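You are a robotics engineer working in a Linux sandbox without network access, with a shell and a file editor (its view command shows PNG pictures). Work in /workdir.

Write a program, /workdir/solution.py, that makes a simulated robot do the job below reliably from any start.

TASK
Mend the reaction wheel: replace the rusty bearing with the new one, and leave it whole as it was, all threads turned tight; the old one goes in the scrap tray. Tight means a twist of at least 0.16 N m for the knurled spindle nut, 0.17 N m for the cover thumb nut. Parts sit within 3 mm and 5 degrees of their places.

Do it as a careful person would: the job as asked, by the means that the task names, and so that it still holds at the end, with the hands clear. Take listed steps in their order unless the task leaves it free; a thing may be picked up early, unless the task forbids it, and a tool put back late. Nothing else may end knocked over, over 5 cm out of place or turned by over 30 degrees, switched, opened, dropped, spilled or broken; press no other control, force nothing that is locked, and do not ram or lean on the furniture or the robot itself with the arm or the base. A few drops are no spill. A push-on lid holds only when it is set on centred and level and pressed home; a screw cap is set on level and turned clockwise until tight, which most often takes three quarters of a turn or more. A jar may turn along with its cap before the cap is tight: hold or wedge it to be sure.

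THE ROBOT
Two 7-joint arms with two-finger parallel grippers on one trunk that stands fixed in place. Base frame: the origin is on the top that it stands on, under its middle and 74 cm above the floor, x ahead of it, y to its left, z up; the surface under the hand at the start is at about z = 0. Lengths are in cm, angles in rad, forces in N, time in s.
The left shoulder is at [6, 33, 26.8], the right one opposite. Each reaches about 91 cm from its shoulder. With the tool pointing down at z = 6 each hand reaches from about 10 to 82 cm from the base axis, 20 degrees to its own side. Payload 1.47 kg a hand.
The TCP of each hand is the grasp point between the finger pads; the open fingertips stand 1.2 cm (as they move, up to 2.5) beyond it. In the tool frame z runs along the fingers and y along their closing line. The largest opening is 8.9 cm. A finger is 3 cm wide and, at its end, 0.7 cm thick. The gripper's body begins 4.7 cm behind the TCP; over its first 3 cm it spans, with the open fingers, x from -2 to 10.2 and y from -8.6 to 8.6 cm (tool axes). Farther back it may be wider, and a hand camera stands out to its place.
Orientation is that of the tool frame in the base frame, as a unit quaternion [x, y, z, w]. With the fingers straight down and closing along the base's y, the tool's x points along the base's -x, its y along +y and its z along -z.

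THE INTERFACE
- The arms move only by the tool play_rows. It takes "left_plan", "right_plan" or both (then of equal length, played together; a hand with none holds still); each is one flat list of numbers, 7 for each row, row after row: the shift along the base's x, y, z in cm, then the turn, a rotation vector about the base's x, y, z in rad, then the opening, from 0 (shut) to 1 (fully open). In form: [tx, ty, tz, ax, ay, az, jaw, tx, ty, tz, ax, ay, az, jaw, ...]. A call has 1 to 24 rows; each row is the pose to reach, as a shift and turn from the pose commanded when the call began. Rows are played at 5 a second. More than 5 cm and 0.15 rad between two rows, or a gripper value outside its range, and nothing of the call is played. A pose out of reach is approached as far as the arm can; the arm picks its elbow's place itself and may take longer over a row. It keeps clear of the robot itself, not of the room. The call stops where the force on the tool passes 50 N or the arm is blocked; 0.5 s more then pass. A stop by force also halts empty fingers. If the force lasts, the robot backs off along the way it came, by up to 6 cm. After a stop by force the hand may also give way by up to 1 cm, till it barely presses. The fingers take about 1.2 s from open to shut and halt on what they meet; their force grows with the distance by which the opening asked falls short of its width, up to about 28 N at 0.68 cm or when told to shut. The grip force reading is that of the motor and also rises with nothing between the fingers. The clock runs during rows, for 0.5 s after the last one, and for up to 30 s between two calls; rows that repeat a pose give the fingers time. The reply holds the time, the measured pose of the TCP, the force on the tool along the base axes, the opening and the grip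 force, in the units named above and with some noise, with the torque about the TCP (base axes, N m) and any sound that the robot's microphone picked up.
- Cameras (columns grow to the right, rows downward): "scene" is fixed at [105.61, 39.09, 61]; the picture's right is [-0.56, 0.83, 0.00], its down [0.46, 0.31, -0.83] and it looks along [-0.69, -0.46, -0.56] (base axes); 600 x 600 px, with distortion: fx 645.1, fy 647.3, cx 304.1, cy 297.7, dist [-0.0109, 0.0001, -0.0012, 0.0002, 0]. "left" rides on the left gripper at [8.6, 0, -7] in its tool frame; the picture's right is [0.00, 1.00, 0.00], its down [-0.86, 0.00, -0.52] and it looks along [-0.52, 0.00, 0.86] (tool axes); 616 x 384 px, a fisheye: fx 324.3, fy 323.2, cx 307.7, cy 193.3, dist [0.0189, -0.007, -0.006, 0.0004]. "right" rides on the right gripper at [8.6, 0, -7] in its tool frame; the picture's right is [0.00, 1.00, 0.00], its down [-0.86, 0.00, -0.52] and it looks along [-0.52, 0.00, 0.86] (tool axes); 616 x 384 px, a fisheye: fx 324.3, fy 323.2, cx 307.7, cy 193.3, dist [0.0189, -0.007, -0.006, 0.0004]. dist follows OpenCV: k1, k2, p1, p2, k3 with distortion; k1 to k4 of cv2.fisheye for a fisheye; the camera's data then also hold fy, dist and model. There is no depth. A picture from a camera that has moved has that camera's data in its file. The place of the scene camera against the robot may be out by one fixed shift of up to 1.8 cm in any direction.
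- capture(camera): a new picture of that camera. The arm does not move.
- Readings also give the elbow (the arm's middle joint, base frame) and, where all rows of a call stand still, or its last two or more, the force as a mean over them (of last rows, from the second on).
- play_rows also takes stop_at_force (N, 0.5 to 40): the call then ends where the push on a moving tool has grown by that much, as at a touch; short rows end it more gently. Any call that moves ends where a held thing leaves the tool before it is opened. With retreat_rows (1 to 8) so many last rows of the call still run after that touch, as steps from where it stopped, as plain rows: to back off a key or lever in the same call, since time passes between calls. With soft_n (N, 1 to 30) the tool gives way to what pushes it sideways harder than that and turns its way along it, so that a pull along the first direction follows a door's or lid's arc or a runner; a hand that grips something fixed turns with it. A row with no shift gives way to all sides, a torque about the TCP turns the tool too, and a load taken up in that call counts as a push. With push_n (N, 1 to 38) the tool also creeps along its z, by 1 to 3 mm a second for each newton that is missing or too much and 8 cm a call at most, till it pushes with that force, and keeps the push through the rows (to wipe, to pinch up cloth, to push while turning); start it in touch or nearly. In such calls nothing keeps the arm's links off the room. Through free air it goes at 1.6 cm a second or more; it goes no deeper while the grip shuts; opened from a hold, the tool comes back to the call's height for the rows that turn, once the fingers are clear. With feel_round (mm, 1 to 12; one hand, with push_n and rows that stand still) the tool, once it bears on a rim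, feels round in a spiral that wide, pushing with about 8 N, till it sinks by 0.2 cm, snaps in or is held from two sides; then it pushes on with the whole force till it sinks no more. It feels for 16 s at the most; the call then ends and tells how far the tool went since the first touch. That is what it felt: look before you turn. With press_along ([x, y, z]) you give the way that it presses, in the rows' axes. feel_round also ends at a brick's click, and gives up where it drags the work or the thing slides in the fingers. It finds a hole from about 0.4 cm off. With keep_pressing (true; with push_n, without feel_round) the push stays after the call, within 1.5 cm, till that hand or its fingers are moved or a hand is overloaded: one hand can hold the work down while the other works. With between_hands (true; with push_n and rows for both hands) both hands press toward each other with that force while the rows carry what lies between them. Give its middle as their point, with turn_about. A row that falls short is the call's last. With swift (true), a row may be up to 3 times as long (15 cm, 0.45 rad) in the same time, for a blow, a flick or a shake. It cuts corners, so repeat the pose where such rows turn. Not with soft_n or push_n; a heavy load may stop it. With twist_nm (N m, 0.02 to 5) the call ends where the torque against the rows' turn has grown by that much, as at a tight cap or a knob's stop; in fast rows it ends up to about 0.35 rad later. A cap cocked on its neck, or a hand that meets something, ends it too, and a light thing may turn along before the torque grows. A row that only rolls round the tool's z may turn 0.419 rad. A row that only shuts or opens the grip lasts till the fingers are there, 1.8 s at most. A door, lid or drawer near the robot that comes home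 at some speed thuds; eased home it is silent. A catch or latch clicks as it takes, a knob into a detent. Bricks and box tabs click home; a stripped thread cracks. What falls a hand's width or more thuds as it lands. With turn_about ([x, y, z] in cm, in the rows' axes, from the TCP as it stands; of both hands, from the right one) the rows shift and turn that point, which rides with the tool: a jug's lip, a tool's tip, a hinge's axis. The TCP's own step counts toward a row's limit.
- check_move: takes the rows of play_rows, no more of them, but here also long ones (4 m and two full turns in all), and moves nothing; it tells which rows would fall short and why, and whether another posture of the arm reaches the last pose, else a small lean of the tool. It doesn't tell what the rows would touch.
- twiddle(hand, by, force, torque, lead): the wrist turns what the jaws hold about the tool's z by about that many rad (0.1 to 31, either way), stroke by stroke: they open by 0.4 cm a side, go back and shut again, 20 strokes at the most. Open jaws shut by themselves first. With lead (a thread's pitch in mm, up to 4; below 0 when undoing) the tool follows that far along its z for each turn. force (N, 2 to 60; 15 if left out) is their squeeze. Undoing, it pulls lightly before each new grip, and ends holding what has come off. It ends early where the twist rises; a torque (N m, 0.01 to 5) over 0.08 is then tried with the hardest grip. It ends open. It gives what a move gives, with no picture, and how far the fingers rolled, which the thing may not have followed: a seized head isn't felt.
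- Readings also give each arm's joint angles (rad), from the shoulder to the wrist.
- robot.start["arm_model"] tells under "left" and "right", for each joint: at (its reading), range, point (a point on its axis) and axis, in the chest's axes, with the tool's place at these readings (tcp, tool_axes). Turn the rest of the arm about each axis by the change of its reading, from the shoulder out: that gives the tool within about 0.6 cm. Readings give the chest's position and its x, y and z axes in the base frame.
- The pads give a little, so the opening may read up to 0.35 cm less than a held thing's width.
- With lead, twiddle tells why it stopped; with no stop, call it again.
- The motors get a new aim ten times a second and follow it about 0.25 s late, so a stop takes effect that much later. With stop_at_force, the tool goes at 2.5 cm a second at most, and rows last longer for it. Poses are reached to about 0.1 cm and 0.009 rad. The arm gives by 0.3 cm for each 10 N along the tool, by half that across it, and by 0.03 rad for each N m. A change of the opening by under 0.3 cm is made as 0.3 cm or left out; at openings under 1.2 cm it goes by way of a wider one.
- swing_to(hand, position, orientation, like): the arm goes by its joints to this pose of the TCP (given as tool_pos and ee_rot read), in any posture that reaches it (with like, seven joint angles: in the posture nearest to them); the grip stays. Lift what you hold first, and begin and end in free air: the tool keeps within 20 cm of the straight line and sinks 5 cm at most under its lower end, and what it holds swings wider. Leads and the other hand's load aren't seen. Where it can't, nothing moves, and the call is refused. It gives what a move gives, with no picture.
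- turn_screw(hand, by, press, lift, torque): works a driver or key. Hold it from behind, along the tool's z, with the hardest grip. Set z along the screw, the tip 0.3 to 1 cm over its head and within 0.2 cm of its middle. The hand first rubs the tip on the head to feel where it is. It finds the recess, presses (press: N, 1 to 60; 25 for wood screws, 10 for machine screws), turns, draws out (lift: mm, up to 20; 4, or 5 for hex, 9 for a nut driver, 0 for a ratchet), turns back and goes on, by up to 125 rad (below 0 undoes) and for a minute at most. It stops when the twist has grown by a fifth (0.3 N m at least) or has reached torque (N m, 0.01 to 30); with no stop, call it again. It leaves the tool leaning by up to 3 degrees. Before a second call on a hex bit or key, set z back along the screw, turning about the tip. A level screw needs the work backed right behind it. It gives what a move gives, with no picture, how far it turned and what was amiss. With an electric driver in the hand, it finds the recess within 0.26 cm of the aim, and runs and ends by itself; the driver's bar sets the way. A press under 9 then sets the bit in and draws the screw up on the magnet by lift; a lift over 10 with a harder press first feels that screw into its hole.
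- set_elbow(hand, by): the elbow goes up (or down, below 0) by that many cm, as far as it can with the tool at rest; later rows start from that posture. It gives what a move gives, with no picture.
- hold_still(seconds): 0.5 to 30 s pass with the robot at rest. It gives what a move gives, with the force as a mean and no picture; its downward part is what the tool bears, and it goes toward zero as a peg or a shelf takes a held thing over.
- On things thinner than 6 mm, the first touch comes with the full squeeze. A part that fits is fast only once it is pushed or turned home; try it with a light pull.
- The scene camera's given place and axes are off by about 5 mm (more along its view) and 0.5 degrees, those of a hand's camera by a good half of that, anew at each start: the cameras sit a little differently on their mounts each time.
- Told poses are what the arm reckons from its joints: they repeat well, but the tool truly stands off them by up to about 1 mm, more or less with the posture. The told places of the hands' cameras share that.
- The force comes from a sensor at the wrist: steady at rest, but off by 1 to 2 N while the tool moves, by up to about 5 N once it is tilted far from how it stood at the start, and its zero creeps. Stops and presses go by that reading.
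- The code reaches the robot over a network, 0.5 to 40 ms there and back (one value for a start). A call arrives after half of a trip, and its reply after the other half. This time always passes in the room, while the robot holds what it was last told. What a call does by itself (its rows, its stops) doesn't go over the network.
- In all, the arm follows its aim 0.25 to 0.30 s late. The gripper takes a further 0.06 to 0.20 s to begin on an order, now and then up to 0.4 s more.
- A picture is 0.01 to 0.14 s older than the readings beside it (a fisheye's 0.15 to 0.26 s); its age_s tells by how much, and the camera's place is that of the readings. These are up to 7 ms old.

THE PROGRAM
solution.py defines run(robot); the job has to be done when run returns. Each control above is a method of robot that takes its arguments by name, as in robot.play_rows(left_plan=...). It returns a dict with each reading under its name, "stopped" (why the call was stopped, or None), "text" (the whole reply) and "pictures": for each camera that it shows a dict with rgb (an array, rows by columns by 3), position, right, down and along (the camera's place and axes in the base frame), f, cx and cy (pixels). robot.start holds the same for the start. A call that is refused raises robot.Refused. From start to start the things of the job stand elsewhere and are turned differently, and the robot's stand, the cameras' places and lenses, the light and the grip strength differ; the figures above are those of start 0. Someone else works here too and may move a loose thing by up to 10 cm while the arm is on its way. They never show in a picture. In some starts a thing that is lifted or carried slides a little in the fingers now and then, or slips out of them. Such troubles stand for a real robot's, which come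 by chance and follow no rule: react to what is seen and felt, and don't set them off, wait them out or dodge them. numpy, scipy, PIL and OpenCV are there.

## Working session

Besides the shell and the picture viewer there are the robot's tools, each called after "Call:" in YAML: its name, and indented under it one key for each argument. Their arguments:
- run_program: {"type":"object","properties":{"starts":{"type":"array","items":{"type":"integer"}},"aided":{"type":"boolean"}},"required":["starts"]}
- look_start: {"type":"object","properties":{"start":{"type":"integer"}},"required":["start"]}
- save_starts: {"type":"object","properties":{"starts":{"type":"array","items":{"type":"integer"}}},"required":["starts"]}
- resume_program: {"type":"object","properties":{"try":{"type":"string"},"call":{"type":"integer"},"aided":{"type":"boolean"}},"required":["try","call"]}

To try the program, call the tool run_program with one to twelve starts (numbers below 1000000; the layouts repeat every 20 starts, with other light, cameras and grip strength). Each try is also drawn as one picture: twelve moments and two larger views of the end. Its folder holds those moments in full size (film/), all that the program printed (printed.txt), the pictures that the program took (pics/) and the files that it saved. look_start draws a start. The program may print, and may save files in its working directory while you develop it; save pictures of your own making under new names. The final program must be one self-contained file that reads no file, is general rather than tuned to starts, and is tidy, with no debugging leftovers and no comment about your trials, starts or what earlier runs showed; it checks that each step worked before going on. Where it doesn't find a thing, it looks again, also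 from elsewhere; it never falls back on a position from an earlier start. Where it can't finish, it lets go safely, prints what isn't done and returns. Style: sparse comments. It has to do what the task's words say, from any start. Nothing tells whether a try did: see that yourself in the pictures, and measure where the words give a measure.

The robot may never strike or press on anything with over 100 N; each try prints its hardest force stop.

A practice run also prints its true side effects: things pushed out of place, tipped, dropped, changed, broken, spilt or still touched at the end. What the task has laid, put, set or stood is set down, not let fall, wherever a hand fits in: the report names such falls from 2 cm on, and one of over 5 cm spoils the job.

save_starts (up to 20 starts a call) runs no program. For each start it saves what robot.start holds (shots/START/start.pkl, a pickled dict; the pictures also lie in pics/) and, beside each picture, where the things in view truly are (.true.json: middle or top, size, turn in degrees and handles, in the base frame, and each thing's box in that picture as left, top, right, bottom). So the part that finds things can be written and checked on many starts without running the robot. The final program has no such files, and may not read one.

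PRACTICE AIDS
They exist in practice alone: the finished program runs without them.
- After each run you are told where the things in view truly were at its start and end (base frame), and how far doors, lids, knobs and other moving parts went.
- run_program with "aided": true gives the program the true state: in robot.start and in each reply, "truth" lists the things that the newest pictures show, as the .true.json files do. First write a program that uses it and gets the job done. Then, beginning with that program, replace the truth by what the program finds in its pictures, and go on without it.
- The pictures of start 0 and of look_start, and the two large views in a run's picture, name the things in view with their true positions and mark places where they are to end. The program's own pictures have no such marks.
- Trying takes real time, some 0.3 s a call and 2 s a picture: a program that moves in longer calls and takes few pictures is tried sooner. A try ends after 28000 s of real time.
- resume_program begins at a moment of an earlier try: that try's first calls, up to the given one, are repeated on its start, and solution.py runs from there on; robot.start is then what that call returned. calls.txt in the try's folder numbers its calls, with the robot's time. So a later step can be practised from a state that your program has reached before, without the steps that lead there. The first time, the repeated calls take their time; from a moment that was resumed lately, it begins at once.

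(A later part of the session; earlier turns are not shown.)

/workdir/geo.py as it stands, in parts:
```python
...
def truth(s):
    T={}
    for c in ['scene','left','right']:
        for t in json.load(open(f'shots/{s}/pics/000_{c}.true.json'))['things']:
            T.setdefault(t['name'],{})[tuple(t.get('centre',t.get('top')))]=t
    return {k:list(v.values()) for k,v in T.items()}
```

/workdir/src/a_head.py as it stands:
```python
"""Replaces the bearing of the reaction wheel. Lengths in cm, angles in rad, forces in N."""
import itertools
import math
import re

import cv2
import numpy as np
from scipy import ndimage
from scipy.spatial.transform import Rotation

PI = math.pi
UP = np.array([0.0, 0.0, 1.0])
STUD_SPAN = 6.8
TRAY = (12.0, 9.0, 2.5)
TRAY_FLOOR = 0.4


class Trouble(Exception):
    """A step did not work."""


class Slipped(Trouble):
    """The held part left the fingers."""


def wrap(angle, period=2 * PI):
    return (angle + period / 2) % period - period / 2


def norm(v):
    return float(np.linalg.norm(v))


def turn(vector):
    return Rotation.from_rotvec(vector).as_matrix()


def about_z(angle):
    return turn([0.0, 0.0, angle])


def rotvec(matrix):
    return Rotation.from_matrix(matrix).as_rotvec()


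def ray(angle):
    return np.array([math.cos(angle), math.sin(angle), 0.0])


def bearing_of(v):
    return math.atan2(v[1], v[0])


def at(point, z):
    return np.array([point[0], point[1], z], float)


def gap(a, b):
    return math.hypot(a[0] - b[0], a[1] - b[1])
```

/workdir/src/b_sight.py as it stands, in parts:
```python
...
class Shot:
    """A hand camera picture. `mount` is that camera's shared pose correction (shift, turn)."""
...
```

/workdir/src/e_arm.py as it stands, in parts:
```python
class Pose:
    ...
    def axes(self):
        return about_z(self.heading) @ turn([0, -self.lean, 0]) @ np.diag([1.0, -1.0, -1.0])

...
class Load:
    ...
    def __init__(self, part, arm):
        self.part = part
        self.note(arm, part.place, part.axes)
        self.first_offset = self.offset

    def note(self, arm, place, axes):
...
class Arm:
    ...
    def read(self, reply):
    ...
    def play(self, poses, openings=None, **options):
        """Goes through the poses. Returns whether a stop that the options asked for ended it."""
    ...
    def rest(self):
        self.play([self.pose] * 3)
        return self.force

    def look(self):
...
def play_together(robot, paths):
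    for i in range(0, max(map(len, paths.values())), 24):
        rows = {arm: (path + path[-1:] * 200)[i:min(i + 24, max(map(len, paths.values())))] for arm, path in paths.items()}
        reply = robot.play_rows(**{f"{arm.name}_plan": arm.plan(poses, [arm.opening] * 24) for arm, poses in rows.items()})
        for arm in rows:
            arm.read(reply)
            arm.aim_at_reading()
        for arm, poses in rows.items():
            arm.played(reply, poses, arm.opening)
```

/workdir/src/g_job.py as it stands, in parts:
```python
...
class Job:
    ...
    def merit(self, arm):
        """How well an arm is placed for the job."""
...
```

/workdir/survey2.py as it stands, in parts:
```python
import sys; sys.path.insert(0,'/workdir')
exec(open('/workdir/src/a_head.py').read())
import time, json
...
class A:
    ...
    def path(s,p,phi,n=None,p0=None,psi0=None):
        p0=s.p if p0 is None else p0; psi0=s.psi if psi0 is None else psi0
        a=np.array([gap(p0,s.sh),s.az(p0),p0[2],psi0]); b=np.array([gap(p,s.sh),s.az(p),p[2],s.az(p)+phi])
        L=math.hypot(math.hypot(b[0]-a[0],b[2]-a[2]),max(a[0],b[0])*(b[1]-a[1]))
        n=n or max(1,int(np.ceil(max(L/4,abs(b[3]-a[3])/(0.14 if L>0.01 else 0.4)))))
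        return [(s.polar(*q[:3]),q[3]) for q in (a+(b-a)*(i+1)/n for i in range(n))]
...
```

```bash
cd /workdir; cat > build.py <<'EOF'
import sys,glob
mode=sys.argv[1] if len(sys.argv)>1 else 'dev'
parts=[open(f).read().strip('\n') for f in sorted(glob.glob('/workdir/src/[a-z]_*.py'))]
text='\n\n\n'.join(parts)+'\n'
if mode!='final':
    text+='\n\n'+open('/workdir/devwrap.py').read()
    for extra in sys.argv[2:]: text+='\n\n'+open(extra).read()
open('/workdir/solution.py','w').write(text)
compile(text,'solution.py','exec'); print(mode,len(text.splitlines()),'lines')
EOF
cat > devwrap.py <<'EOF'
# ---------------- development harness ----------------
import sys, time, pickle, traceback, os
np.set_printoptions(precision=2, suppress=True, linewidth=200)
LOG = open('log.txt', 'w', buffering=1)
def log(*a): print(*a, file=LOG)
def f2(v, n=2): return '[' + ' '.join('%.*f' % (n, x) for x in v) + ']'
JOB = [None]; SHOTS = []; TRUTH = [None]
TNAME = {'thumb nut': 'thumb nut', 'spindle nut': 'spindle nut', 'cover': 'wheel cover', 'flywheel': 'flywheel', 'new bearing': 'new bearing', 'rusty bearing': 'rusty'}
def true_of(part, near):
    c = [t for t in TRUTH[0] or [] if TNAME[part.name] in t['name'] and 'centre' in t]
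    if not c: return None
    t = min(c, key=lambda t: norm(np.array(t['centre']) - near))
    return np.array([*t['centre'][:2], t['foot_top_z'][0]]), t['yaw'], t['tilt']
def versus(part, place):
    t = true_of(part, place)
    return 'truth -' if t is None else 'err %s yaw %s tilt %s%s' % (f2(place - t[0]), t[1], t[2], ' BAD' if norm(place - t[0]) > 0.35 else '')
class Proxy:
    def __init__(s, robot):
        s._r, s.start, s.Refused, s.n, s.t0, s.seen = robot, robot.start, robot.Refused, 0, time.time(), set()
    def __getattr__(s, name):
        def call(**kw):
            s.n += 1
            who = '<'.join(f.name for f in traceback.extract_stack()[-2::-1] if f.name not in ('play', 'go', 'run', 'real_run', 'persist', '<module>', 'inner', '<genexpr>', '<listcomp>'))[:48]
            try: o = getattr(s._r, name)(**kw)
            except s.Refused as e:
                log(s.n, name, who, 'REFUSED', str(e)[:300]); raise
            if name == 'check_move':
                if 'fall short' in o['text']: log(s.n, 'check', who, o['text'][:260].replace('\n', ' '))
                return o
            hands = [h for h in ('left', 'right') if h + '_plan' in kw or h in (kw.get('camera'), kw.get('hand'))]
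            opts = {k: v for k, v in kw.items() if not k.endswith('_plan') and k not in ('camera', 'hand')}
            for h in hands:
                R = Rotation.from_quat(o[h + '_ee_rot']).as_matrix()
                log(s.n, '%.0f' % o['time_s'], h[0], name[:4], who, len(kw.get(h + '_plan', ())) // 7 or '', opts or '', f2(o[h + '_tool_pos']), 'h%.2f' % bearing_of(R[:, 0]),
                    'l%.3f' % math.acos(min(1, -R[2, 2])), 'F' + f2(o.get(h + '_mean force', o[h + '_wrist_force']), 1), 'T' + f2(o[h + '_wrist_torque']), 'w%.2f' % o[h + '_grip_width'],
                    'j%.2f' % o[h + '_joint angles'][6], 'e%d' % o[h + '_elbow'][2], 'STOP ' + o['stopped'][:60] if o['stopped'] else '', 'REACH' if 'out of reach' in o['text'] else '',
                    {k: str(v)[:160] for k, v in o.items() if not k.startswith(('left_', 'right_', 'chest', 'stop')) and k not in ('time_s', 'truth', 'pictures', 'text')} or '')
            kind = (name, tuple(sorted(opts)), (o['stopped'] or '')[:25])
            if kind not in s.seen and name != 'capture':
                s.seen.add(kind); open('texts.txt', 'a').write('== %d %s\n%s\n' % (s.n, kind, o['text']))
            if name == 'capture':
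                TRUTH[0] = o.get('truth'); h = kw['camera']; job = JOB[0]
                if h != 'scene':
                    arm = job.arms[h == 'right']; place = np.array(o[h + '_tool_pos']); axes = Rotation.from_quat(o[h + '_ee_rot']).as_matrix()
                    SHOTS.append(dict(n=s.n, k=len(SHOTS), who=who, hand=h, place=place, axes=axes, width=o[h + '_grip_width'], mount=arm.mount.copy(), truth=TRUTH[0],
                                      load=arm.load and (arm.load.part.name, arm.load.offset.copy(), arm.load.axes.copy()),
                                      parts=[(p.name, None if p.place is None else p.place.copy(), p.axes.copy(), p.seated) for p in job.room.parts],
                                      eye=np.array(o['pictures'][h]['position'])))
                    pickle.dump(SHOTS, open('shots.pkl', 'wb'))
                    if arm.load and TRUTH[0]: log('   held', arm.load.part.name, 'offset', f2(arm.load.offset), versus(arm.load.part, place + axes @ arm.load.offset))
            return o
        return call
def spy(cls, name, after=None, before=None):
    real = getattr(cls, name)
    def inner(self, *a, **k):
        if before: before(self, *a, **k)
        out = real(self, *a, **k)
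        if after: after(self, out, *a, **k)
        return out
    setattr(cls, name, inner)
spy(Job, '__init__', lambda s, out, *a: JOB.__setitem__(0, s))
spy(Job, 'sight', lambda s, fit, part, shots, near, span, *a, **k: log('   sight', part.name, 'shot', len(SHOTS) - 1, 'span', span, *(('at', f2(fit.place), 'yaw %.1f sup %.2f n %d' % (math.degrees(fit.yaw), fit.support, fit.count), versus(part, fit.place)) if fit else ('NONE', versus(part, np.array(near, float))))))
spy(Job, 'check_load', lambda s, ok: log('   check_load', ok, 'shot', len(SHOTS) - 1, f2(s.arm.load.offset), 'lean %.3f' % s.arm.load.lean, versus(s.arm.load.part, s.arm.place + s.arm.axes @ s.arm.load.offset)))
spy(Job, 'check_seat', lambda s, out, part: log('   seat ok', part.name, versus(part, part.seat)))
spy(Job, 'calibrate', lambda s, out, *a: log('   calibrated', s.arm.name, f2(s.arm.mount, 3), 'wheel', f2(s.room.wheel), '%.1f' % math.degrees(s.room.wheel_yaw), versus(s.cover, s.cover.seat)))
spy(Job, 'survey', lambda s, out: log('   survey tray', s.room.tray, 'new', s.new.place, 'leaflet', s.room.leaflet and (s.room.leaflet.foot, s.room.leaflet.back), 'merits', [round(s.merit(a), 2) for a in s.arms]))
def _save(s, step, part):
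    log('=== STEP', step.__name__, part.name, 'call', s.robot.n, 'real %.0f cpu %.0f' % (time.time() - s.robot.t0, time.process_time()))
    r = s.robot; s.robot = None
    for a in s.arms: a.robot = None
    try: pickle.dump(_plain(s), open('state_%d.pkl' % r.n, 'wb'))
    except Exception as e: log('no pickle', repr(e))
    s.robot = r
    for a in s.arms: a.robot = r
import io
class _P(pickle.Pickler):
    def persistent_id(self, o): return o.__name__ if isinstance(o, type) and globals().get(o.__name__) is o and o.__module__ == __name__ else None
    def reducer_override(self, o):
        if type(o).__module__ == __name__ and not isinstance(o, type) and not callable(o): return (object.__new__, (type(o),), o.__dict__)
        return NotImplemented
class _U(pickle.Unpickler):
    def persistent_load(self, name): return globals()[name]
def _plain(o):
    b = io.BytesIO(); _P(b).dump(o); return b.getvalue()
def load_state(path): return _U(io.BytesIO(pickle.load(open(path, 'rb')))).load()
spy(Job, 'persist', None, _save)
_print = print
def print(*a, **k):
    _print(*a, **k)
    if 'file' not in k: _print('!!!', *a, file=LOG)
real_run = run
def run(robot):
    p = Proxy(robot)
    try: real_run(p)
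    except Exception:
        log(traceback.format_exc()); _print(traceback.format_exc()[-700:])
    log('END calls', p.n, 'real %.0f cpu %.0f' % (time.time() - p.t0, time.process_time()))
EOF
python3 build.py dev; python3 -c "import pyflakes" 2>&1; python3 --version; tail -5 runs/012_start12/calls.txt; ls runs/012_start12/pics | head; cat runs/015_start0/calls.txt | head -20
```

```text
dev 1744 lines
Traceback (most recent call last):
  File "<string>", line 1, in <module>
    import pyflakes
ModuleNotFoundError: No module named 'pyflakes'
Python 3.13.15
584 835.6 s capture
585 836.4 s play_rows
586 837.1 s play_rows
587 838.9 s play_rows
588 839.7 s play_rows
1 0.8 s play_rows
2 2.1 s play_rows
3 2.1 s capture
4 2.1 s capture
5 3.5 s play_rows
6 3.5 s capture
7 3.5 s capture
8 4.9 s play_rows
9 4.9 s capture
10 4.9 s capture
11 6.2 s play_rows
12 6.3 s capture
13 6.3 s capture
14 9.8 s play_rows
15 14.2 s play_rows
16 14.9 s play_rows
17 16.2 s play_rows
18 16.2 s capture
19 17.0 s play_rows
20 18.3 s play_rowsls: cannot access 'runs/012_start12/pics': No such file or directory
```

```bash
cd /workdir; for d in runs/00[3-9]* runs/01[012]*; do echo $d $(ls $d/pics 2>/dev/null | grep -c png); done; ls runs/008_start12/pics | head -40; head -40 runs/008_start12/printed.txt | cut -c1-200
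```

```text
runs/003_start12 8
runs/004_start12 7
runs/005_start12 19
runs/006_start12 9
runs/007_start12 20
runs/008_start12 16
runs/009_start12 26
runs/010_start12 14
runs/011_start12 29
runs/012_start12 0
265_left.json
265_left.png
268_left.json
268_left.png
271_left.json
271_left.png
274_left.json
274_left.png
277_left.json
277_left.png
280_left.json
280_left.png
282_left.json
282_left.png
284_left.json
284_left.png
286_left.json
286_left.png
288_left.json
288_left.png
290_scene.json
290_scene.png
293_left.json
293_left.png
296_left.json
296_left.png
298_left.json
298_left.png
300_left.json
300_left.png
302_left.json
302_left.png
rows 376.4 45.43 3.76 7.45 yaw 0.00 F 0.6 -0.2 -5.4 Tz 0.0 w 3.59 j7 -2.56 el 16 24 53  
rows 377.6 45.4 3.72 7.73 yaw 0.00 F 0.5 -0.5 -5.0 Tz -0.02 w 3.59 j7 -2.56 el 16 24 53  
     brass flywheel [45.4, 3.8, 4.9] [9.0, 9.0, 3.1] -180.0 0 
rows 378.8 45.41 3.74 7.89 yaw 0.00 F 0.0 -0.2 -5.2 Tz -0.01 w 3.59 j7 -2.56 el 16 24 53  
rows 379.9 45.39 3.72 8.15 yaw 0.00 F 0.0 -0.7 -5.0 Tz -0.01 w 3.59 j7 -2.56 el 16 24 54  
     brass flywheel [45.4, 3.8, 5.3] [9.0, 9.0, 3.1] -180.0 0 
rows 381.1 45.4 3.74 8.31 yaw 0.00 F -0.1 -0.5 -4.9 Tz -0.01 w 3.59 j7 -2.56 el 15 24 54  
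rows 382.3 45.38 3.73 8.57 yaw 0.00 F 0.1 -0.3 -5.1 Tz -0.02 w 3.59 j7 -2.56 el 15 24 54  
     brass flywheel [45.4, 3.8, 5.8] [9.0, 9.0, 3.1] -180.0 0 
rows 383.5 45.4 3.74 8.69 yaw 0.00 F 0.5 -0.3 -5.1 Tz -0.01 w 3.59 j7 -2.55 el 15 24 54  
rows 384.7 45.39 3.74 8.89 yaw 0.00 F 0.7 -0.6 -5.4 Tz -0.01 w 3.59 j7 -2.55 el 15 24 54  
     brass flywheel [45.4, 3.8, 6.1] [9.0, 9.0, 3.1] -180.0 0 
rows 385.9 45.35 3.73 10.08 yaw 0.00 F 0.1 -0.3 -5.0 Tz -0.01 w 3.59 j7 -2.55 el 15 25 54  
     brass flywheel [45.4, 3.8, 7.3] [9.0, 9.0, 3.1] -180.0 0 
rows 387.1 45.43 3.69 11.08 yaw 0.00 F 0.1 0.1 -5.1 Tz -0.01 w 3.59 j7 -2.54 el 15 25 54  
     brass flywheel [45.5, 3.7, 8.3] [9.0, 9.0, 3.1] -180.0 0 
rows 388.3 45.39 3.73 12.09 yaw 0.00 F 0.0 -0.1 -5.0 Tz 0.0 w 3.59 j7 -2.54 el 14 25 54  
     brass flywheel [45.4, 3.8, 9.3] [9.0, 9.0, 3.1] -180.0 0 
rows 389.5 45.42 3.71 13.06 yaw 0.00 F 0.0 -0.1 -4.9 Tz -0.01 w 3.59 j7 -2.53 el 14 26 55  
     brass flywheel [45.5, 3.7, 10.3] [9.0, 9.0, 3.1] -180.0 0 
rows 390.8 45.41 3.71 14.04 yaw 0.00 F 0.1 -0.1 -5.2 Tz 0.0 w 3.59 j7 -2.53 el 14 26 55  
     brass flywheel [45.4, 3.7, 11.3] [9.0, 9.0, 3.1] -180.0 0 
rows 394.2 39.92 30.02 14.5 yaw 0.01 F 0.2 0.0 -5.0 Tz -0.01 w 3.59 j7 -2.87 el 2 38 56  
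     new bearing [61.8, 9.1, 0.7] [3.2, 3.2, 1.4] 6.0 0 
     brass flywheel [39.9, 30.0, 11.1] [9.0, 9.0, 3.1] 179.0 0 
     rusty bearing [45.5, 3.7, 3.7] [3.2, 3.2, 1.4] -180.0 0 
rows 395.8 39.93 30.06 5.53 yaw 0.00 F 0.3 0.1 -5.1 Tz -0.02 w 3.59 j7 -2.98 el 9 34 56  
rows 397.2 40.0 30.03 4.88 yaw 0.00 F -0.1 0.1 -2.7 Tz -0.02 w 3.59 j7 -3.00 el 10 34 56 stopped in row 5 (left hand): the force on the tool changed by as much 
     brass flywheel [40.0, 30.0, 1.6] [9.0, 9.0, 3.1] 179.0 0 
rows 398.4 40.01 30.02 4.88 yaw 0.00 F 0.2 -0.1 -0.3 Tz -0.02 w 4.97 j7 -3.00 el 10 34 56  
rows 399.6 39.97 29.97 16.9 yaw 0.00 F 0.4 0.0 -0.2 Tz -0.02 w 4.97 j7 -2.86 el 1 39 56  
rows 402.4 45.45 3.78 19.98 yaw 0.00 F 0.5 0.0 -0.3 Tz -0.01 w 4.97 j7 -2.52 el 12 28 55  
rows 404.2 45.41 3.77 11.94 yaw 0.00 F 0.3 0.1 -0.3 Tz 0.0 w 4.97 j7 -2.54 el 14 25 54  
     new bearing [61.8, 9.1, 0.7] [3.2, 3.2, 1.4] 6.0 0 
     rusty bearing [45.5, 3.7, 3.7] [3.2, 3.2, 1.4] -180.0 0 
rows 405.0 49.0 3.64 11.97 yaw 0.00 F 0.1 -0.2 -0.3 Tz -0.01 w 4.97 j7 -2.59 el 16 24 53  
```

Call:
run_program:
  starts: [12,1]
  aided: true

```text
start 12: the program ran to its end; ended at 3 s after 3 calls; force stops 0; side effects: none; picture: runs/016_start12/film.png
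truly, at the start (base frame, cm): new bearing middle [61.8, 9.1, 0.7], turned 6.0 degrees; domed wheel cover middle [45.5, 3.7, 6.9], turned -180.0 degrees; cover thumb nut middle [52.3, 3.7, 6.6], turned -180.0 degrees; cover thumb nut middle [38.7, 3.7, 6.6], turned -180.0 degrees; scrap top [18.4, -8.5, 0.4], turned -159.0 degrees; leaflet middle [55.3, -16.4, 13.3], turned 178.0 degrees; scrap tray middle [18.4, -8.5, 1.3], turned -159.0 degrees
truly, at the end (base frame, cm): new bearing middle [61.8, 9.1, 0.7], turned 6.0 degrees; domed wheel cover middle [45.5, 3.7, 6.9], turned -180.0 degrees; cover thumb nut middle [52.3, 3.7, 6.6], turned -180.0 degrees; cover thumb nut middle [38.7, 3.7, 6.6], turned -180.0 degrees; scrap top [18.4, -8.5, 0.4], turned -159.0 degrees; leaflet middle [55.3, -16.4, 13.3], turned 178.0 degrees; scrap tray middle [18.4, -8.5, 1.3], turned -159.0 degrees; wiring chart middle [45.5, -53.6, 13.3], turned 0.0 degrees
.py", line 1741, in run
    try: real_run(p)
         ~~~~~~~~^^^
  File "solution.py", line 1637, in run
    job.survey()
    ~~~~~~~~~~^^
  File "solution.py", line 1704, in inner
    out = real(self, *a, **k)
  File "solution.py", line 1031, in survey
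    shots += self.sweep(radius, azimuth)
             ~~~~~~~~~~^^^^^^^^^^^^^^^^^
  File "solution.py", line 1025, in sweep
    shots += [a.look() for a in self.arms]
              ~~~~~~^^
  File "solution.py", line 775, in look
    reply = self.robot.capture(camera=self.name)
  File "solution.py", line 1680, in call
    R = Rotation.from_quat(o[h + '_ee_rot']).as_matrix()
                           ~^^^^^^^^^^^^^^^
KeyError: 'left_ee_rot'

start 1: the program ran to its end; ended at 4 s after 3 calls; force stops 0; side effects: none; picture: runs/016_start1/film.png
truly, at the start (base frame, cm): new bearing middle [54.2, 34.7, 0.7], turned 31.0 degrees; domed wheel cover middle [29.6, 20.6, 6.9], turned -135.0 degrees; cover thumb nut middle [34.4, 25.5, 6.6], turned -135.0 degrees; cover thumb nut middle [24.7, 15.8, 6.6], turned -135.0 degrees; scrap top [14.6, -3.8, 0.4], turned -162.0 degrees; leaflet middle [52.5, 10.0, 13.3], turned -127.0 degrees; scrap tray middle [14.6, -3.8, 1.3], turned -162.0 degrees
truly, at the end (base frame, cm): new bearing middle [54.2, 34.7, 0.7], turned 31.0 degrees; domed wheel cover middle [29.6, 20.6, 6.9], turned -135.0 degrees; cover thumb nut middle [34.4, 25.5, 6.6], turned -135.0 degrees; cover thumb nut middle [24.7, 15.8, 6.6], turned -135.0 degrees; scrap top [14.6, -3.8, 0.4], turned -162.0 degrees; leaflet middle [52.5, 10.0, 13.3], turned -127.0 degrees; scrap tray middle [14.6, -3.8, 1.3], turned -162.0 degrees
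.py", line 1741, in run
    try: real_run(p)
         ~~~~~~~~^^^
  File "solution.py", line 1637, in run
    job.survey()
    ~~~~~~~~~~^^
  File "solution.py", line 1704, in inner
    out = real(self, *a, **k)
  File "solution.py", line 1031, in survey
    shots += self.sweep(radius, azimuth)
             ~~~~~~~~~~^^^^^^^^^^^^^^^^^
  File "solution.py", line 1025, in sweep
    shots += [a.look() for a in self.arms]
              ~~~~~~^^
  File "solution.py", line 775, in look
    reply = self.robot.capture(camera=self.name)
  File "solution.py", line 1680, in call
    R = Rotation.from_quat(o[h + '_ee_rot']).as_matrix()
                           ~^^^^^^^^^^^^^^^
KeyError: 'left_ee_rot'
```

```bash
cd /workdir; python3 - <<'EOF'
import json,glob
for d in sorted(glob.glob('/workdir/runs/01[45]_start*'),key=lambda d:int(d.split('start')[-1])):
    T=json.load(open(d+'/truth.json'))
    print(d.split('_')[-1],{k:(v[0].get('centre',v[0].get('top'))[:2],v[0]['yaw'],v[0]['size'] if k not in('leaflet','domed wheel cover') else '') for k,v in T.items() if k not in('scrap','scrap tray','new bearing','cover thumb nut')})
EOF
cat runs/016_start1/log.txt | head -8; cat runs/016_start1/pics/*left.json | head -30
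```

```text
start0 {'domed wheel cover': ([55.5, 3.7], -180.0, ''), 'leaflet': ([65.1, -21.0], -167.0, ''), 'wiring chart': ([55.5, -53.6], 0.0, [42.0, 19.3, 26.5])}
start1 {'domed wheel cover': ([29.6, 20.6], -135.0, ''), 'leaflet': ([52.5, 10.0], -127.0, '')}
start2 {'domed wheel cover': ([44.5, -3.7], 0.0, ''), 'leaflet': ([56.4, 26.5], -4.0, ''), 'wiring chart': ([44.5, 53.6], 180.0, [42.0, 19.3, 26.5])}
start3 {'domed wheel cover': ([21.3, 10.5], -90.0, ''), 'leaflet': ([51.4, 1.7], -92.0, '')}
start4 {'domed wheel cover': ([29.6, 13.6], -135.0, ''), 'leaflet': ([51.5, 1.9], -137.0, '')}
start5 {'domed wheel cover': ([26.3, 15.5], -90.0, ''), 'leaflet': ([54.5, 20.7], -94.0, ''), 'wiring chart': ([83.6, 15.5], 90.0, [42.0, 19.3, 26.5])}
start6 {'domed wheel cover': ([33.1, 17.1], -135.0, ''), 'leaflet': ([45.9, -7.7], -133.0, '')}
start7 {'domed wheel cover': ([8.7, -10.5], 90.0, '')}
start8 {'domed wheel cover': ([55.5, 3.7], -180.0, ''), 'leaflet': ([65.6, -19.1], -164.0, ''), 'wiring chart': ([55.5, -53.6], 0.0, [42.0, 19.3, 26.5])}
start9 {'domed wheel cover': ([55.5, 3.7], -180.0, ''), 'leaflet': ([60.1, -19.8], 177.0, '')}
start10 {'domed wheel cover': ([21.3, 10.5], -90.0, ''), 'leaflet': ([48.3, 5.5], -81.0, '')}
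start11 {'domed wheel cover': ([29.6, 20.6], -135.0, ''), 'leaflet': ([44.3, 0.5], -131.0, '')}
start13 {'domed wheel cover': ([22.5, 13.6], -135.0, ''), 'leaflet': ([44.7, -3.1], -146.0, ''), 'wiring chart': ([63.0, -27.0], 45.0, [42.0, 19.3, 26.5])}
start14 {'domed wheel cover': ([55.5, 3.7], -180.0, ''), 'leaflet': ([62.5, -18.3], 174.0, ''), 'wiring chart': ([55.5, -53.6], 0.0, [42.0, 19.3, 26.5])}
start15 {'domed wheel cover': ([45.5, 3.7], -180.0, ''), 'leaflet': ([55.4, -15.0], -180.0, ''), 'wiring chart': ([45.5, -53.6], 0.0, [42.0, 19.3, 26.5])}
start16 {'domed wheel cover': ([29.6, 13.6], -135.0, ''), 'leaflet': ([45.9, -5.0], -130.0, '')}
start17 {'domed wheel cover': ([29.6, 20.6], -135.0, ''), 'leaflet': ([51.2, 4.6], -133.0, ''), 'wiring chart': ([70.1, -19.9], 45.0, [42.0, 19.3, 26.5])}
start18 {'domed wheel cover': ([55.5, 3.7], -180.0, ''), 'leaflet': ([64.2, -21.4], -170.0, ''), 'wiring chart': ([55.5, -53.6], 0.0, [42.0, 19.3, 26.5])}
1 1 l play play_together<sweep<survey<_run_code<_run_module 1  [36.70 40.83 36.00] h3.14 l0.000 F[-0.3 0.0 -0.1] T[0.00 -0.04 0.00] w8.87 j2.62 e53   {"left joints allow a turn about the tool's z of": '[6.283, -1.222]', "right joints allow a turn about the tool's z of": '[5.236, -0.698]'}
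1 1 r play play_together<sweep<survey<_run_code<_run_module 1  [38.80 5.15 36.00] h3.14 l0.000 F[0.1 -0.2 0.0] T[0.02 0.01 0.00] w8.87 j-2.28 e55   {"left joints allow a turn about the tool's z of": '[6.283, -1.222]', "right joints allow a turn about the tool's z of": '[5.236, -0.698]'}
2 4 l play play_together<sweep<survey<_run_code<_run_module 11  [32.74 24.69 36.02] h2.00 l0.004 F[0.0 -0.1 0.0] T[0.03 0.00 0.00] w8.87 j1.93 e51   {"left joints allow a turn about the tool's z of": '[6.283, -2.269]', "right joints allow a turn about the tool's z of": '[6.283, -2.443]'}
2 4 r play play_together<sweep<survey<_run_code<_run_module 11  [32.74 -24.74 36.01] h2.60 l0.003 F[0.1 0.1 -0.1] T[-0.01 0.00 0.00] w8.87 j-2.20 e53   {"left joints allow a turn about the tool's z of": '[6.283, -2.269]', "right joints allow a turn about the tool's z of": '[6.283, -2.443]'}
Traceback (most recent call last):
  File "solution.py", line 1741, in run
    try: real_run(p)
         ~~~~~~~~^^^
{"position": [28.05, 40.87, 43.94], "right": [-0.0, 1.0, -0.001], "down": [0.8565, 0.0005, 0.5161], "along": [0.5161, -0.0008, -0.8565], "f": 324.3, "cx": 307.7, "cy": 193.3, "fy": 323.2, "dist": [0.0189, -0.007, -0.006, 0.0004], "model": "fisheye", "age_s": 0.194}{"position": [29.19, 32.57, 43.12], "right": [0.9098, 0.4149, -0.0045], "down": [0.358, -0.7794, 0.5141], "along": [0.2098, -0.4694, -0.8577], "f": 324.3, "cx": 307.7, "cy": 193.3, "fy": 323.2, "dist": [0.0189, -0.007, -0.006, 0.0004], "model": "fisheye", "age_s": 0.179}
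```

```bash
cd /workdir; python3 - <<'EOF'
import re
p='src/e_arm.py'; s=open(p).read()
s=s.replace('''        reply = self.robot.capture(camera=self.name)
        self.read(reply)
        return Shot(reply["pictures"][self.name], self.place, self.axes, self.width, self.mount)
''','''        self.rest()
        picture = self.robot.capture(camera=self.name)["pictures"][self.name]
        return Shot(picture, self.place, self.axes, self.width, self.mount)
''')
s=s.replace('''        self.play([self.pose] * 3)
        return self.force
''','''        self.read(self.robot.hold_still(seconds=0.5))
        return self.force
''')
s=s.replace('''    for i in range(0, max(map(len, paths.values())), 24):
        rows = {arm: (path + path[-1:] * 200)[i:min(i + 24, max(map(len, paths.values())))] for arm, path in paths.items()}
''','''    count = max(map(len, paths.values()))
    for i in range(0, count, 24):
        rows = {arm: (path + path[-1:] * (count - len(path)))[i:i + 24] for arm, path in paths.items()}
''')
s=s.replace("        self.first_offset = self.offset\n","")
open(p,'w').write(s)
p='src/a_head.py'; s=open(p).read(); s=s.replace("import re\n",""); open(p,'w').write(s)
p='devwrap.py'; s=open(p).read()
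s=s.replace("if h + '_plan' in kw or h in (kw.get('camera'), kw.get('hand'))]","if h + '_plan' in kw or h == kw.get('hand') or name == 'hold_still' and h == JOB[0].arm.name]")
s=s.replace("place = np.array(o[h + '_tool_pos']); axes = Rotation.from_quat(o[h + '_ee_rot']).as_matrix()","place, axes = arm.place, arm.axes")
s=s.replace("width=o[h + '_grip_width']","width=arm.width")
s=s.replace("'run', 'real_run',","'run', 'real_run', '_run_code', '_run_module', '_run_module_code', 'run_path', 'main', 'play_together',")
s=s.replace("if not k.startswith(('left_', 'right_', 'chest', 'stop'))","if not k.startswith(('left', 'right', 'chest', 'stop'))")
open(p,'w').write(s)
EOF
python3 build.py dev
```

```text
dev 1743 lines
```

Call:
run_program:
  starts: [12,1]
  aided: true

```text
start 12: the program ran to its end; ended at 144 s after 84 calls; force stops 0; side effects: rw nut0 is still touched; picture: runs/017_start12/film.png
truly, at the start (base frame, cm): new bearing middle [61.8, 9.1, 0.7], turned 6.0 degrees; domed wheel cover middle [45.5, 3.7, 6.9], turned -180.0 degrees; cover thumb nut middle [52.3, 3.7, 6.6], turned -180.0 degrees; cover thumb nut middle [38.7, 3.7, 6.6], turned -180.0 degrees; scrap top [18.4, -8.5, 0.4], turned -159.0 degrees; leaflet middle [55.3, -16.4, 13.3], turned 178.0 degrees; scrap tray middle [18.4, -8.5, 1.3], turned -159.0 degrees
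truly, at the end (base frame, cm): new bearing middle [61.8, 9.1, 0.7], turned 6.0 degrees; domed wheel cover middle [45.5, 3.7, 6.9], turned -180.0 degrees; cover thumb nut middle [52.2, 3.6, 9.9], turned 34.0 degrees; cover thumb nut middle [38.7, 3.7, 6.6], turned -180.0 degrees; scrap top [18.4, -8.5, 0.4], turned -159.0 degrees; leaflet middle [55.3, -16.4, 13.3], turned 178.0 degrees; wiring chart middle [45.5, -53.6, 13.3], turned 0.0 degrees; scrap tray middle [18.4, -8.5, 1.3], turned -159.0 degrees
^^
  File "solution.py", line 1638, in run
    job.persist(*steps[0][1:])
    ~~~~~~~~~~~^^^^^^^^^^^^^^^
  File "solution.py", line 1703, in inner
    out = real(self, *a, **k)
  File "solution.py", line 1607, in persist
    return step(part)
  File "solution.py", line 1308, in put_aside
    self.travel(pose.raised(5.0))
    ~~~~~~~~~~~^^^^^^^^^^^^^^^^^^
  File "solution.py", line 954, in travel
    rows = self.room.route(self.arm, goal, without)
  File "solution.py", line 917, in route
    rows += [p] * (not rows and rolling) + p.toward(q, step, 0.4 if rolling else 0.13, pivot) + [q]
            ~~~~^~~~~~~~~~~~~~~~~~~~~~~~
TypeError: can't multiply sequence by non-int of type 'numpy.bool'

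start 1: the program ran to its end; ended at 146 s after 85 calls; force stops 0; side effects: rw nut0 is still touched; picture: runs/017_start1/film.png
truly, at the start (base frame, cm): new bearing middle [54.2, 34.7, 0.7], turned 31.0 degrees; domed wheel cover middle [29.6, 20.6, 6.9], turned -135.0 degrees; cover thumb nut middle [34.4, 25.5, 6.6], turned -135.0 degrees; cover thumb nut middle [24.7, 15.8, 6.6], turned -135.0 degrees; scrap top [14.6, -3.8, 0.4], turned -162.0 degrees; leaflet middle [52.5, 10.0, 13.3], turned -127.0 degrees; scrap tray middle [14.6, -3.8, 1.3], turned -162.0 degrees
truly, at the end (base frame, cm): new bearing middle [54.2, 34.7, 0.7], turned 31.0 degrees; domed wheel cover middle [29.6, 20.6, 6.9], turned -135.0 degrees; cover thumb nut middle [34.4, 25.4, 10.1], turned 79.0 degrees; cover thumb nut middle [24.7, 15.8, 6.6], turned -135.0 degrees; leaflet middle [52.5, 10.0, 13.3], turned -127.0 degrees; scrap tray middle [14.6, -3.8, 1.3], turned -162.0 degrees
^^
  File "solution.py", line 1638, in run
    job.persist(*steps[0][1:])
    ~~~~~~~~~~~^^^^^^^^^^^^^^^
  File "solution.py", line 1703, in inner
    out = real(self, *a, **k)
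  File "solution.py", line 1607, in persist
    return step(part)
  File "solution.py", line 1308, in put_aside
    self.travel(pose.raised(5.0))
    ~~~~~~~~~~~^^^^^^^^^^^^^^^^^^
  File "solution.py", line 954, in travel
    rows = self.room.route(self.arm, goal, without)
  File "solution.py", line 917, in route
    rows += [p] * (not rows and rolling) + p.toward(q, step, 0.4 if rolling else 0.13, pivot) + [q]
            ~~~~^~~~~~~~~~~~~~~~~~~~~~~~
TypeError: can't multiply sequence by non-int of type 'numpy.bool'
```

```bash
cd /workdir; cut -c1-230 runs/017_start12/log.txt | head -100
```

```text
1 1 l play sweep<survey<_run_module_as_main 2  [40.17 23.00 35.98] h-3.14 l0.003 F[0.1 -0.4 0.0] T[0.03 0.01 -0.01] w8.88 j-2.37 e51   
1 1 r play sweep<survey<_run_module_as_main 2  [37.10 -12.49 36.00] h3.14 l0.003 F[-0.1 0.0 0.0] T[0.01 -0.02 0.00] w8.88 j-2.44 e55   
2 3 l play sweep<survey<_run_module_as_main 6  [32.70 24.70 36.02] h-2.60 l0.004 F[0.2 0.2 0.2] T[-0.01 0.03 -0.02] w8.88 j-1.81 e49   
2 3 r play sweep<survey<_run_module_as_main 6  [32.69 -24.71 36.02] h2.60 l0.002 F[-0.2 -0.3 -0.4] T[0.05 -0.03 0.00] w8.88 j-2.06 e52   
3 4 l hold rest<look<sweep<survey<_run_module_as_main  {'seconds': 0.5} [32.73 24.72 36.02] h-2.60 l0.004 F[-0.0 0.0 0.1] T[0.00 -0.03 -0.02] w8.88 j-1.82 e49   
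5 5 l hold rest<look<sweep<survey<_run_module_as_main  {'seconds': 0.5} [32.73 24.72 36.02] h-2.60 l0.004 F[-0.0 0.0 0.1] T[0.01 -0.01 -0.01] w8.88 j-1.82 e49   
7 6 l play sweep<survey<_run_module_as_main 5  [32.72 24.68 36.01] h-1.07 l0.003 F[0.2 -0.1 -0.1] T[0.01 0.02 0.00] w8.88 j-0.54 e52   
7 6 r play sweep<survey<_run_module_as_main 5  [32.73 -24.69 36.03] h1.07 l0.002 F[0.1 -0.1 -0.1] T[0.02 0.02 0.00] w8.88 j-0.74 e53   
8 8 l hold rest<look<sweep<survey<_run_module_as_main  {'seconds': 0.5} [32.72 24.69 36.02] h-1.07 l0.002 F[0.1 -0.0 0.0] T[-0.01 0.02 0.00] w8.88 j-0.54 e52   
10 9 l hold rest<look<sweep<survey<_run_module_as_main  {'seconds': 0.5} [32.72 24.69 36.02] h-1.07 l0.002 F[0.1 -0.0 -0.0] T[0.00 0.00 0.00] w8.88 j-0.54 e52   
12 10 l play sweep<survey<_run_module_as_main 5  [32.78 24.67 36.01] h0.47 l0.003 F[0.4 0.0 0.2] T[0.00 0.06 -0.01] w8.88 j0.79 e53   
12 10 r play sweep<survey<_run_module_as_main 5  [32.70 -24.69 36.01] h-0.47 l0.004 F[-0.1 -0.2 0.2] T[0.04 -0.02 0.00] w8.88 j0.60 e52   
13 11 l hold rest<look<sweep<survey<_run_module_as_main  {'seconds': 0.5} [32.77 24.67 36.02] h0.47 l0.003 F[0.2 -0.0 0.0] T[0.00 0.03 0.00] w8.88 j0.79 e53   
15 12 l hold rest<look<sweep<survey<_run_module_as_main  {'seconds': 0.5} [32.77 24.67 36.01] h0.47 l0.003 F[0.1 -0.1 0.0] T[0.02 0.01 0.00] w8.88 j0.79 e53   
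17 14 l play sweep<survey<_run_module_as_main 5  [32.82 24.70 35.98] h2.00 l0.002 F[0.1 0.0 -0.2] T[0.01 0.01 -0.01] w8.88 j2.11 e52   
17 14 r play sweep<survey<_run_module_as_main 5  [32.72 -24.76 35.97] h-2.00 l0.006 F[0.0 -0.2 -0.1] T[0.03 -0.01 0.00] w8.88 j1.90 e50   
18 15 l hold rest<look<sweep<survey<_run_module_as_main  {'seconds': 0.5} [32.82 24.71 35.98] h2.00 l0.002 F[0.0 0.0 -0.1] T[0.01 0.02 -0.01] w8.88 j2.11 e52   
20 16 l hold rest<look<sweep<survey<_run_module_as_main  {'seconds': 0.5} [32.82 24.71 35.98] h2.00 l0.002 F[0.0 -0.0 -0.1] T[-0.01 -0.01 0.00] w8.88 j2.11 e52   
22 22 r play survey<_run_module_as_main 10  [28.90 -52.37 38.00] h-0.70 l0.004 F[0.0 -0.5 0.1] T[0.08 0.00 0.00] w8.88 j0.17 e53   
24 25 l play travel<views_over<survey<_run_module_as_main 10  [44.61 4.49 33.98] h1.57 l0.003 F[0.2 -0.1 -0.5] T[-0.01 0.00 0.00] w8.88 j2.20 e56   
25 26 l hold rest<look<look<views_over<survey<_run_module_as_  {'seconds': 0.5} [44.60 4.49 33.99] h1.56 l0.003 F[-0.0 0.1 -0.2] T[-0.05 -0.03 0.00] w8.88 j2.20 e56   
28 28 l play travel<views_over<survey<_run_module_as_main 7  [44.60 4.50 33.98] h0.11 l0.004 F[0.1 -0.0 -0.1] T[0.01 0.00 -0.01] w8.88 j0.75 e56   
29 29 l hold rest<look<look<views_over<survey<_run_module_as_  {'seconds': 0.5} [44.60 4.49 33.98] h0.12 l0.004 F[0.0 -0.0 -0.1] T[0.00 -0.03 -0.01] w8.88 j0.75 e56   
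32 31 l play travel<views_over<survey<_run_module_as_main 7  [44.59 4.46 34.06] h-1.39 l0.004 F[0.0 -0.1 -0.1] T[-0.01 0.00 0.00] w8.88 j-0.74 e56   
33 32 l hold rest<look<look<views_over<survey<_run_module_as_  {'seconds': 0.5} [44.59 4.47 34.05] h-1.38 l0.004 F[0.1 -0.0 -0.2] T[-0.02 0.01 0.00] w8.88 j-0.74 e56   
36 34 l play travel<views_over<survey<_run_module_as_main 7  [44.62 4.47 34.05] h-2.83 l0.000 F[0.0 -0.0 -0.2] T[0.00 0.00 -0.01] w8.88 j-2.20 e56   
37 35 l hold rest<look<look<views_over<survey<_run_module_as_  {'seconds': 0.5} [44.62 4.47 34.05] h-2.83 l0.002 F[0.1 -0.0 -0.1] T[0.02 0.02 -0.01] w8.88 j-2.19 e56   
40 41 l play travel<views_over<calibrate<survey<_run_module_a 10  [45.43 3.72 12.49] h-2.83 l0.000 F[0.3 -0.1 -0.2] T[0.01 0.03 0.00] w8.88 j-2.08 e54   
41 42 l hold rest<look<look<views_over<calibrate<survey<_run_  {'seconds': 0.5} [45.43 3.72 12.50] h-2.83 l0.000 F[0.0 0.1 0.2] T[-0.02 0.02 -0.01] w8.88 j-2.08 e54   
44 44 l play travel<views_over<calibrate<survey<_run_module_a 8  [45.48 3.69 16.06] h-1.39 l0.000 F[0.0 -0.0 0.0] T[0.02 0.00 -0.01] w8.88 j-0.69 e55   
45 45 l hold rest<look<look<views_over<calibrate<survey<_run_  {'seconds': 0.5} [45.48 3.69 16.05] h-1.39 l0.000 F[-0.1 -0.1 0.1] T[0.00 -0.02 -0.01] w8.88 j-0.69 e55   
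48 48 l play travel<views_over<calibrate<survey<_run_module_a 9  [45.47 3.69 12.53] h0.11 l0.006 F[0.2 -0.1 -0.4] T[-0.04 0.00 0.00] w8.88 j0.81 e54   
49 49 l hold rest<look<look<views_over<calibrate<survey<_run_  {'seconds': 0.5} [45.47 3.70 12.54] h0.11 l0.006 F[-0.0 0.2 -0.0] T[-0.02 0.03 0.00] w8.88 j0.81 e54   
52 51 l play travel<views_over<calibrate<survey<_run_module_a 8  [45.43 3.73 16.01] h1.56 l0.004 F[-0.2 0.1 -0.1] T[-0.03 -0.04 0.00] w8.88 j2.23 e55   
53 52 l hold rest<look<look<views_over<calibrate<survey<_run_  {'seconds': 0.5} [45.43 3.72 16.01] h1.56 l0.004 F[-0.1 0.1 -0.1] T[-0.01 0.00 0.00] w8.88 j2.23 e55   
   calibrated left [0.431 -0.155 -0.277 -0.003 -0.003 -0.003] wheel [45.46 3.64 0.00] 0.4 err [-0.04 -0.06 0.00] yaw -180.0 tilt 0
   survey tray [18.26 -8.76  0.  ] new [61.86  8.94  0.  ] leaflet (array([55.26, -6.  ,  0.  ]), np.float64(-1.5907963267948966)) merits [np.float64(12.56), np.float64(12.14)]
=== STEP put_aside thumb nut call 54 real 74 cpu 11
55 58 l play set_opening<open_hand<unscrew<hold<put_aside<_ru 1  [45.43 3.72 16.01] h1.56 l0.004 F[-0.2 0.0 -0.1] T[0.02 0.01 0.00] w3.59 j2.23 e55   
58 62 l play travel<over_thread<unscrew<hold<put_aside<_run_m 21  [52.23 3.69 12.54] h-0.56 l0.004 F[0.1 -0.2 -0.5] T[-0.05 -0.03 0.00] w3.59 j0.14 e51   
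61 65 l play unscrew<hold<put_aside<_run_module_as_main 8  [52.27 3.68 12.58] h-3.01 l0.004 F[-0.3 0.1 0.0] T[-0.03 -0.04 0.00] w3.59 j-2.15 e50   
62 66 l play settle<come_down<unscrew<hold<put_aside<_run_mod 2  [52.28 3.65 10.71] h-3.01 l0.000 F[-0.2 0.1 0.2] T[-0.02 -0.03 0.00] w3.59 j-2.13 e50   
63 67 l play feel_to<come_down<unscrew<hold<put_aside<_run_mo 5 {'stop_at_force': 7} [52.23 3.68 8.56] h-3.01 l0.002 F[0.1 0.0 0.1] T[0.00 0.01 -0.02] w3.59 j-2.11 e49   
64 68 l hold rest<unscrew<hold<put_aside<_run_module_as_main  {'seconds': 0.5} [52.23 3.66 8.57] h-3.01 l0.000 F[0.0 0.2 0.1] T[-0.02 -0.01 -0.02] w3.59 j-2.11 e49   
65 73 l play held_down<unscrew<hold<put_aside<_run_module_as_ 17  [52.33 3.84 8.64] h1.60 l0.004 F[5.1 -0.0 -5.3] T[-0.03 -0.01 0.00] w2.35 j2.16 e51   
66 77 l play roll_back<unscrew<hold<put_aside<_run_module_as_ 16  [52.24 3.69 8.64] h-3.00 l0.004 F[-0.1 0.1 0.1] T[-0.02 -0.04 0.00] w3.24 j-2.09 e49   
67 81 l play held_down<unscrew<hold<put_aside<_run_module_as_ 17  [52.32 3.82 8.72] h1.60 l0.006 F[5.0 -0.5 -5.9] T[-0.01 -0.07 -0.02] w2.32 j2.15 e51   
68 86 l play roll_back<unscrew<hold<put_aside<_run_module_as_ 16  [52.27 3.70 8.69] h-3.00 l0.004 F[-0.1 -0.0 0.1] T[0.00 0.00 0.00] w3.21 j-2.10 e49   
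69 90 l play held_down<unscrew<hold<put_aside<_run_module_as_ 17  [52.34 3.80 8.79] h1.60 l0.002 F[3.4 -1.0 -4.2] T[-0.02 0.01 -0.02] w2.35 j2.15 e51   
70 94 l play roll_back<unscrew<hold<put_aside<_run_module_as_ 16  [52.28 3.72 8.76] h-3.00 l0.004 F[-0.1 0.1 -0.1] T[-0.01 0.00 -0.01] w3.24 j-2.11 e49   
71 99 l play held_down<unscrew<hold<put_aside<_run_module_as_ 17  [52.34 3.76 8.83] h1.60 l0.003 F[4.0 -0.8 -5.5] T[-0.02 -0.07 -0.02] w2.40 j2.14 e51   
72 103 l play roll_back<unscrew<hold<put_aside<_run_module_as_ 16  [52.25 3.66 8.82] h-3.01 l0.002 F[-0.1 0.0 0.0] T[-0.03 -0.01 -0.01] w3.27 j-2.12 e49   
73 107 l play held_down<unscrew<hold<put_aside<_run_module_as_ 17  [52.32 3.81 8.91] h1.60 l0.006 F[4.7 -0.2 -4.7] T[0.01 -0.08 0.01] w2.40 j2.14 e51   
74 111 l play roll_back<unscrew<hold<put_aside<_run_module_as_ 16  [52.28 3.69 8.92] h-3.01 l0.006 F[-0.2 0.0 -0.1] T[0.01 0.00 -0.01] w3.27 j-2.12 e49   
75 116 l play held_down<unscrew<hold<put_aside<_run_module_as_ 17  [52.32 3.80 8.99] h1.60 l0.004 F[4.0 -0.7 -5.8] T[-0.08 -0.08 -0.01] w2.35 j2.14 e51   
76 120 l play roll_back<unscrew<hold<put_aside<_run_module_as_ 16  [52.20 3.67 9.03] h-3.01 l0.004 F[-0.3 -0.0 0.0] T[-0.04 -0.01 -0.01] w3.24 j-2.12 e49   
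77 124 l play held_down<unscrew<hold<put_aside<_run_module_as_ 17  [52.32 3.84 9.09] h1.60 l0.002 F[2.4 1.6 -3.5] T[-0.08 -0.09 -0.02] w2.32 j2.14 e51   
78 129 l play roll_back<unscrew<hold<put_aside<_run_module_as_ 16  [52.26 3.63 9.07] h-3.00 l0.004 F[-0.3 0.2 -0.1] T[0.01 0.00 -0.01] w3.21 j-2.12 e49   
79 133 l play held_down<unscrew<hold<put_aside<_run_module_as_ 17  [52.33 3.80 9.14] h1.60 l0.002 F[3.5 -0.6 -5.9] T[-0.01 -0.07 -0.04] w2.35 j2.14 e51   
80 137 l play roll_back<unscrew<hold<put_aside<_run_module_as_ 16  [52.25 3.71 9.13] h-3.01 l0.006 F[-0.1 0.1 0.1] T[-0.01 0.01 0.00] w3.24 j-2.12 e49   
81 142 l play held_down<unscrew<hold<put_aside<_run_module_as_ 17  [52.32 3.73 9.46] h1.59 l0.002 F[0.8 1.6 -0.5] T[0.07 -0.04 0.00] w2.40 j2.13 e51   
82 143 l play feel_to<unscrew<hold<put_aside<_run_module_as_ma 4 {'stop_at_force': 5} [52.29 3.71 10.30] h1.60 l0.006 F[0.1 0.0 -0.3] T[0.01 0.01 -0.01] w2.40 j2.13 e51   
83 144 l play lift<unscrew<hold<put_aside<_run_module_as_main 1  [52.22 3.74 11.88] h1.60 l0.002 F[-0.2 -0.1 -0.2] T[0.03 -0.03 0.00] w2.40 j2.14 e52   
Traceback (most recent call last):
  File "solution.py", line 1740, in run
    try: real_run(p)
         ~~~~~~~~^^^
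  File "solution.py", line 1638, in run
    job.persist(*steps[0][1:])
    ~~~~~~~~~~~^^^^^^^^^^^^^^^
  File "solution.py", line 1703, in inner
    out = real(self, *a, **k)
  File "solution.py", line 1607, in persist
    return step(part)
  File "solution.py", line 1308, in put_aside
    self.travel(pose.raised(5.0))
    ~~~~~~~~~~~^^^^^^^^^^^^^^^^^^
  File "solution.py", line 954, in travel
    rows = self.room.route(self.arm, goal, without)
  File "solution.py", line 917, in route
    rows += [p] * (not rows and rolling) + p.toward(q, step, 0.4 if rolling else 0.13, pivot) + [q]
            ~~~~^~~~~~~~~~~~~~~~~~~~~~~~
TypeError: can't multiply sequence by non-int of type 'numpy.bool'

END calls 84 real 195 cpu 12
```

```bash
cd /workdir; python3 - <<'EOF'
p='src/f_room.py'; s=open(p).read()
s=s.replace("rows += [p] * (not rows and rolling) + p.toward","rows += ([p] if rolling and not rows else []) + p.toward")
open(p,'w').write(s)
p='devwrap.py'; s=open(p).read()
s=s.replace("if f.name not in ('play', 'go',","if not f.name.startswith('_') and f.name not in ('play', 'go', 'hold', 'rest', 'look',").replace("'<listcomp>'))[:48]","'<listcomp>'))[:30]")
s=s.replace("if k not in ('camera', 'hand')}","if k not in ('camera', 'hand', 'seconds')}").replace("and k not in ('camera', 'hand')}","and k not in ('camera', 'hand', 'seconds')}")
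s=s.replace("name[:4], who, len(kw.get(h + '_plan', ())) // 7 or '', opts or '',","who, len(kw.get(h + '_plan', ())) // 7 or name[:4], ' '.join('%s=%s' % (k[:5], v) for k, v in opts.items()),")
s=s.replace("_print(traceback.format_exc()[-700:])","_print(traceback.format_exc()[-300:])")
open(p,'w').write(s)
EOF
python3 build.py dev
```

```text
dev 1743 lines
```

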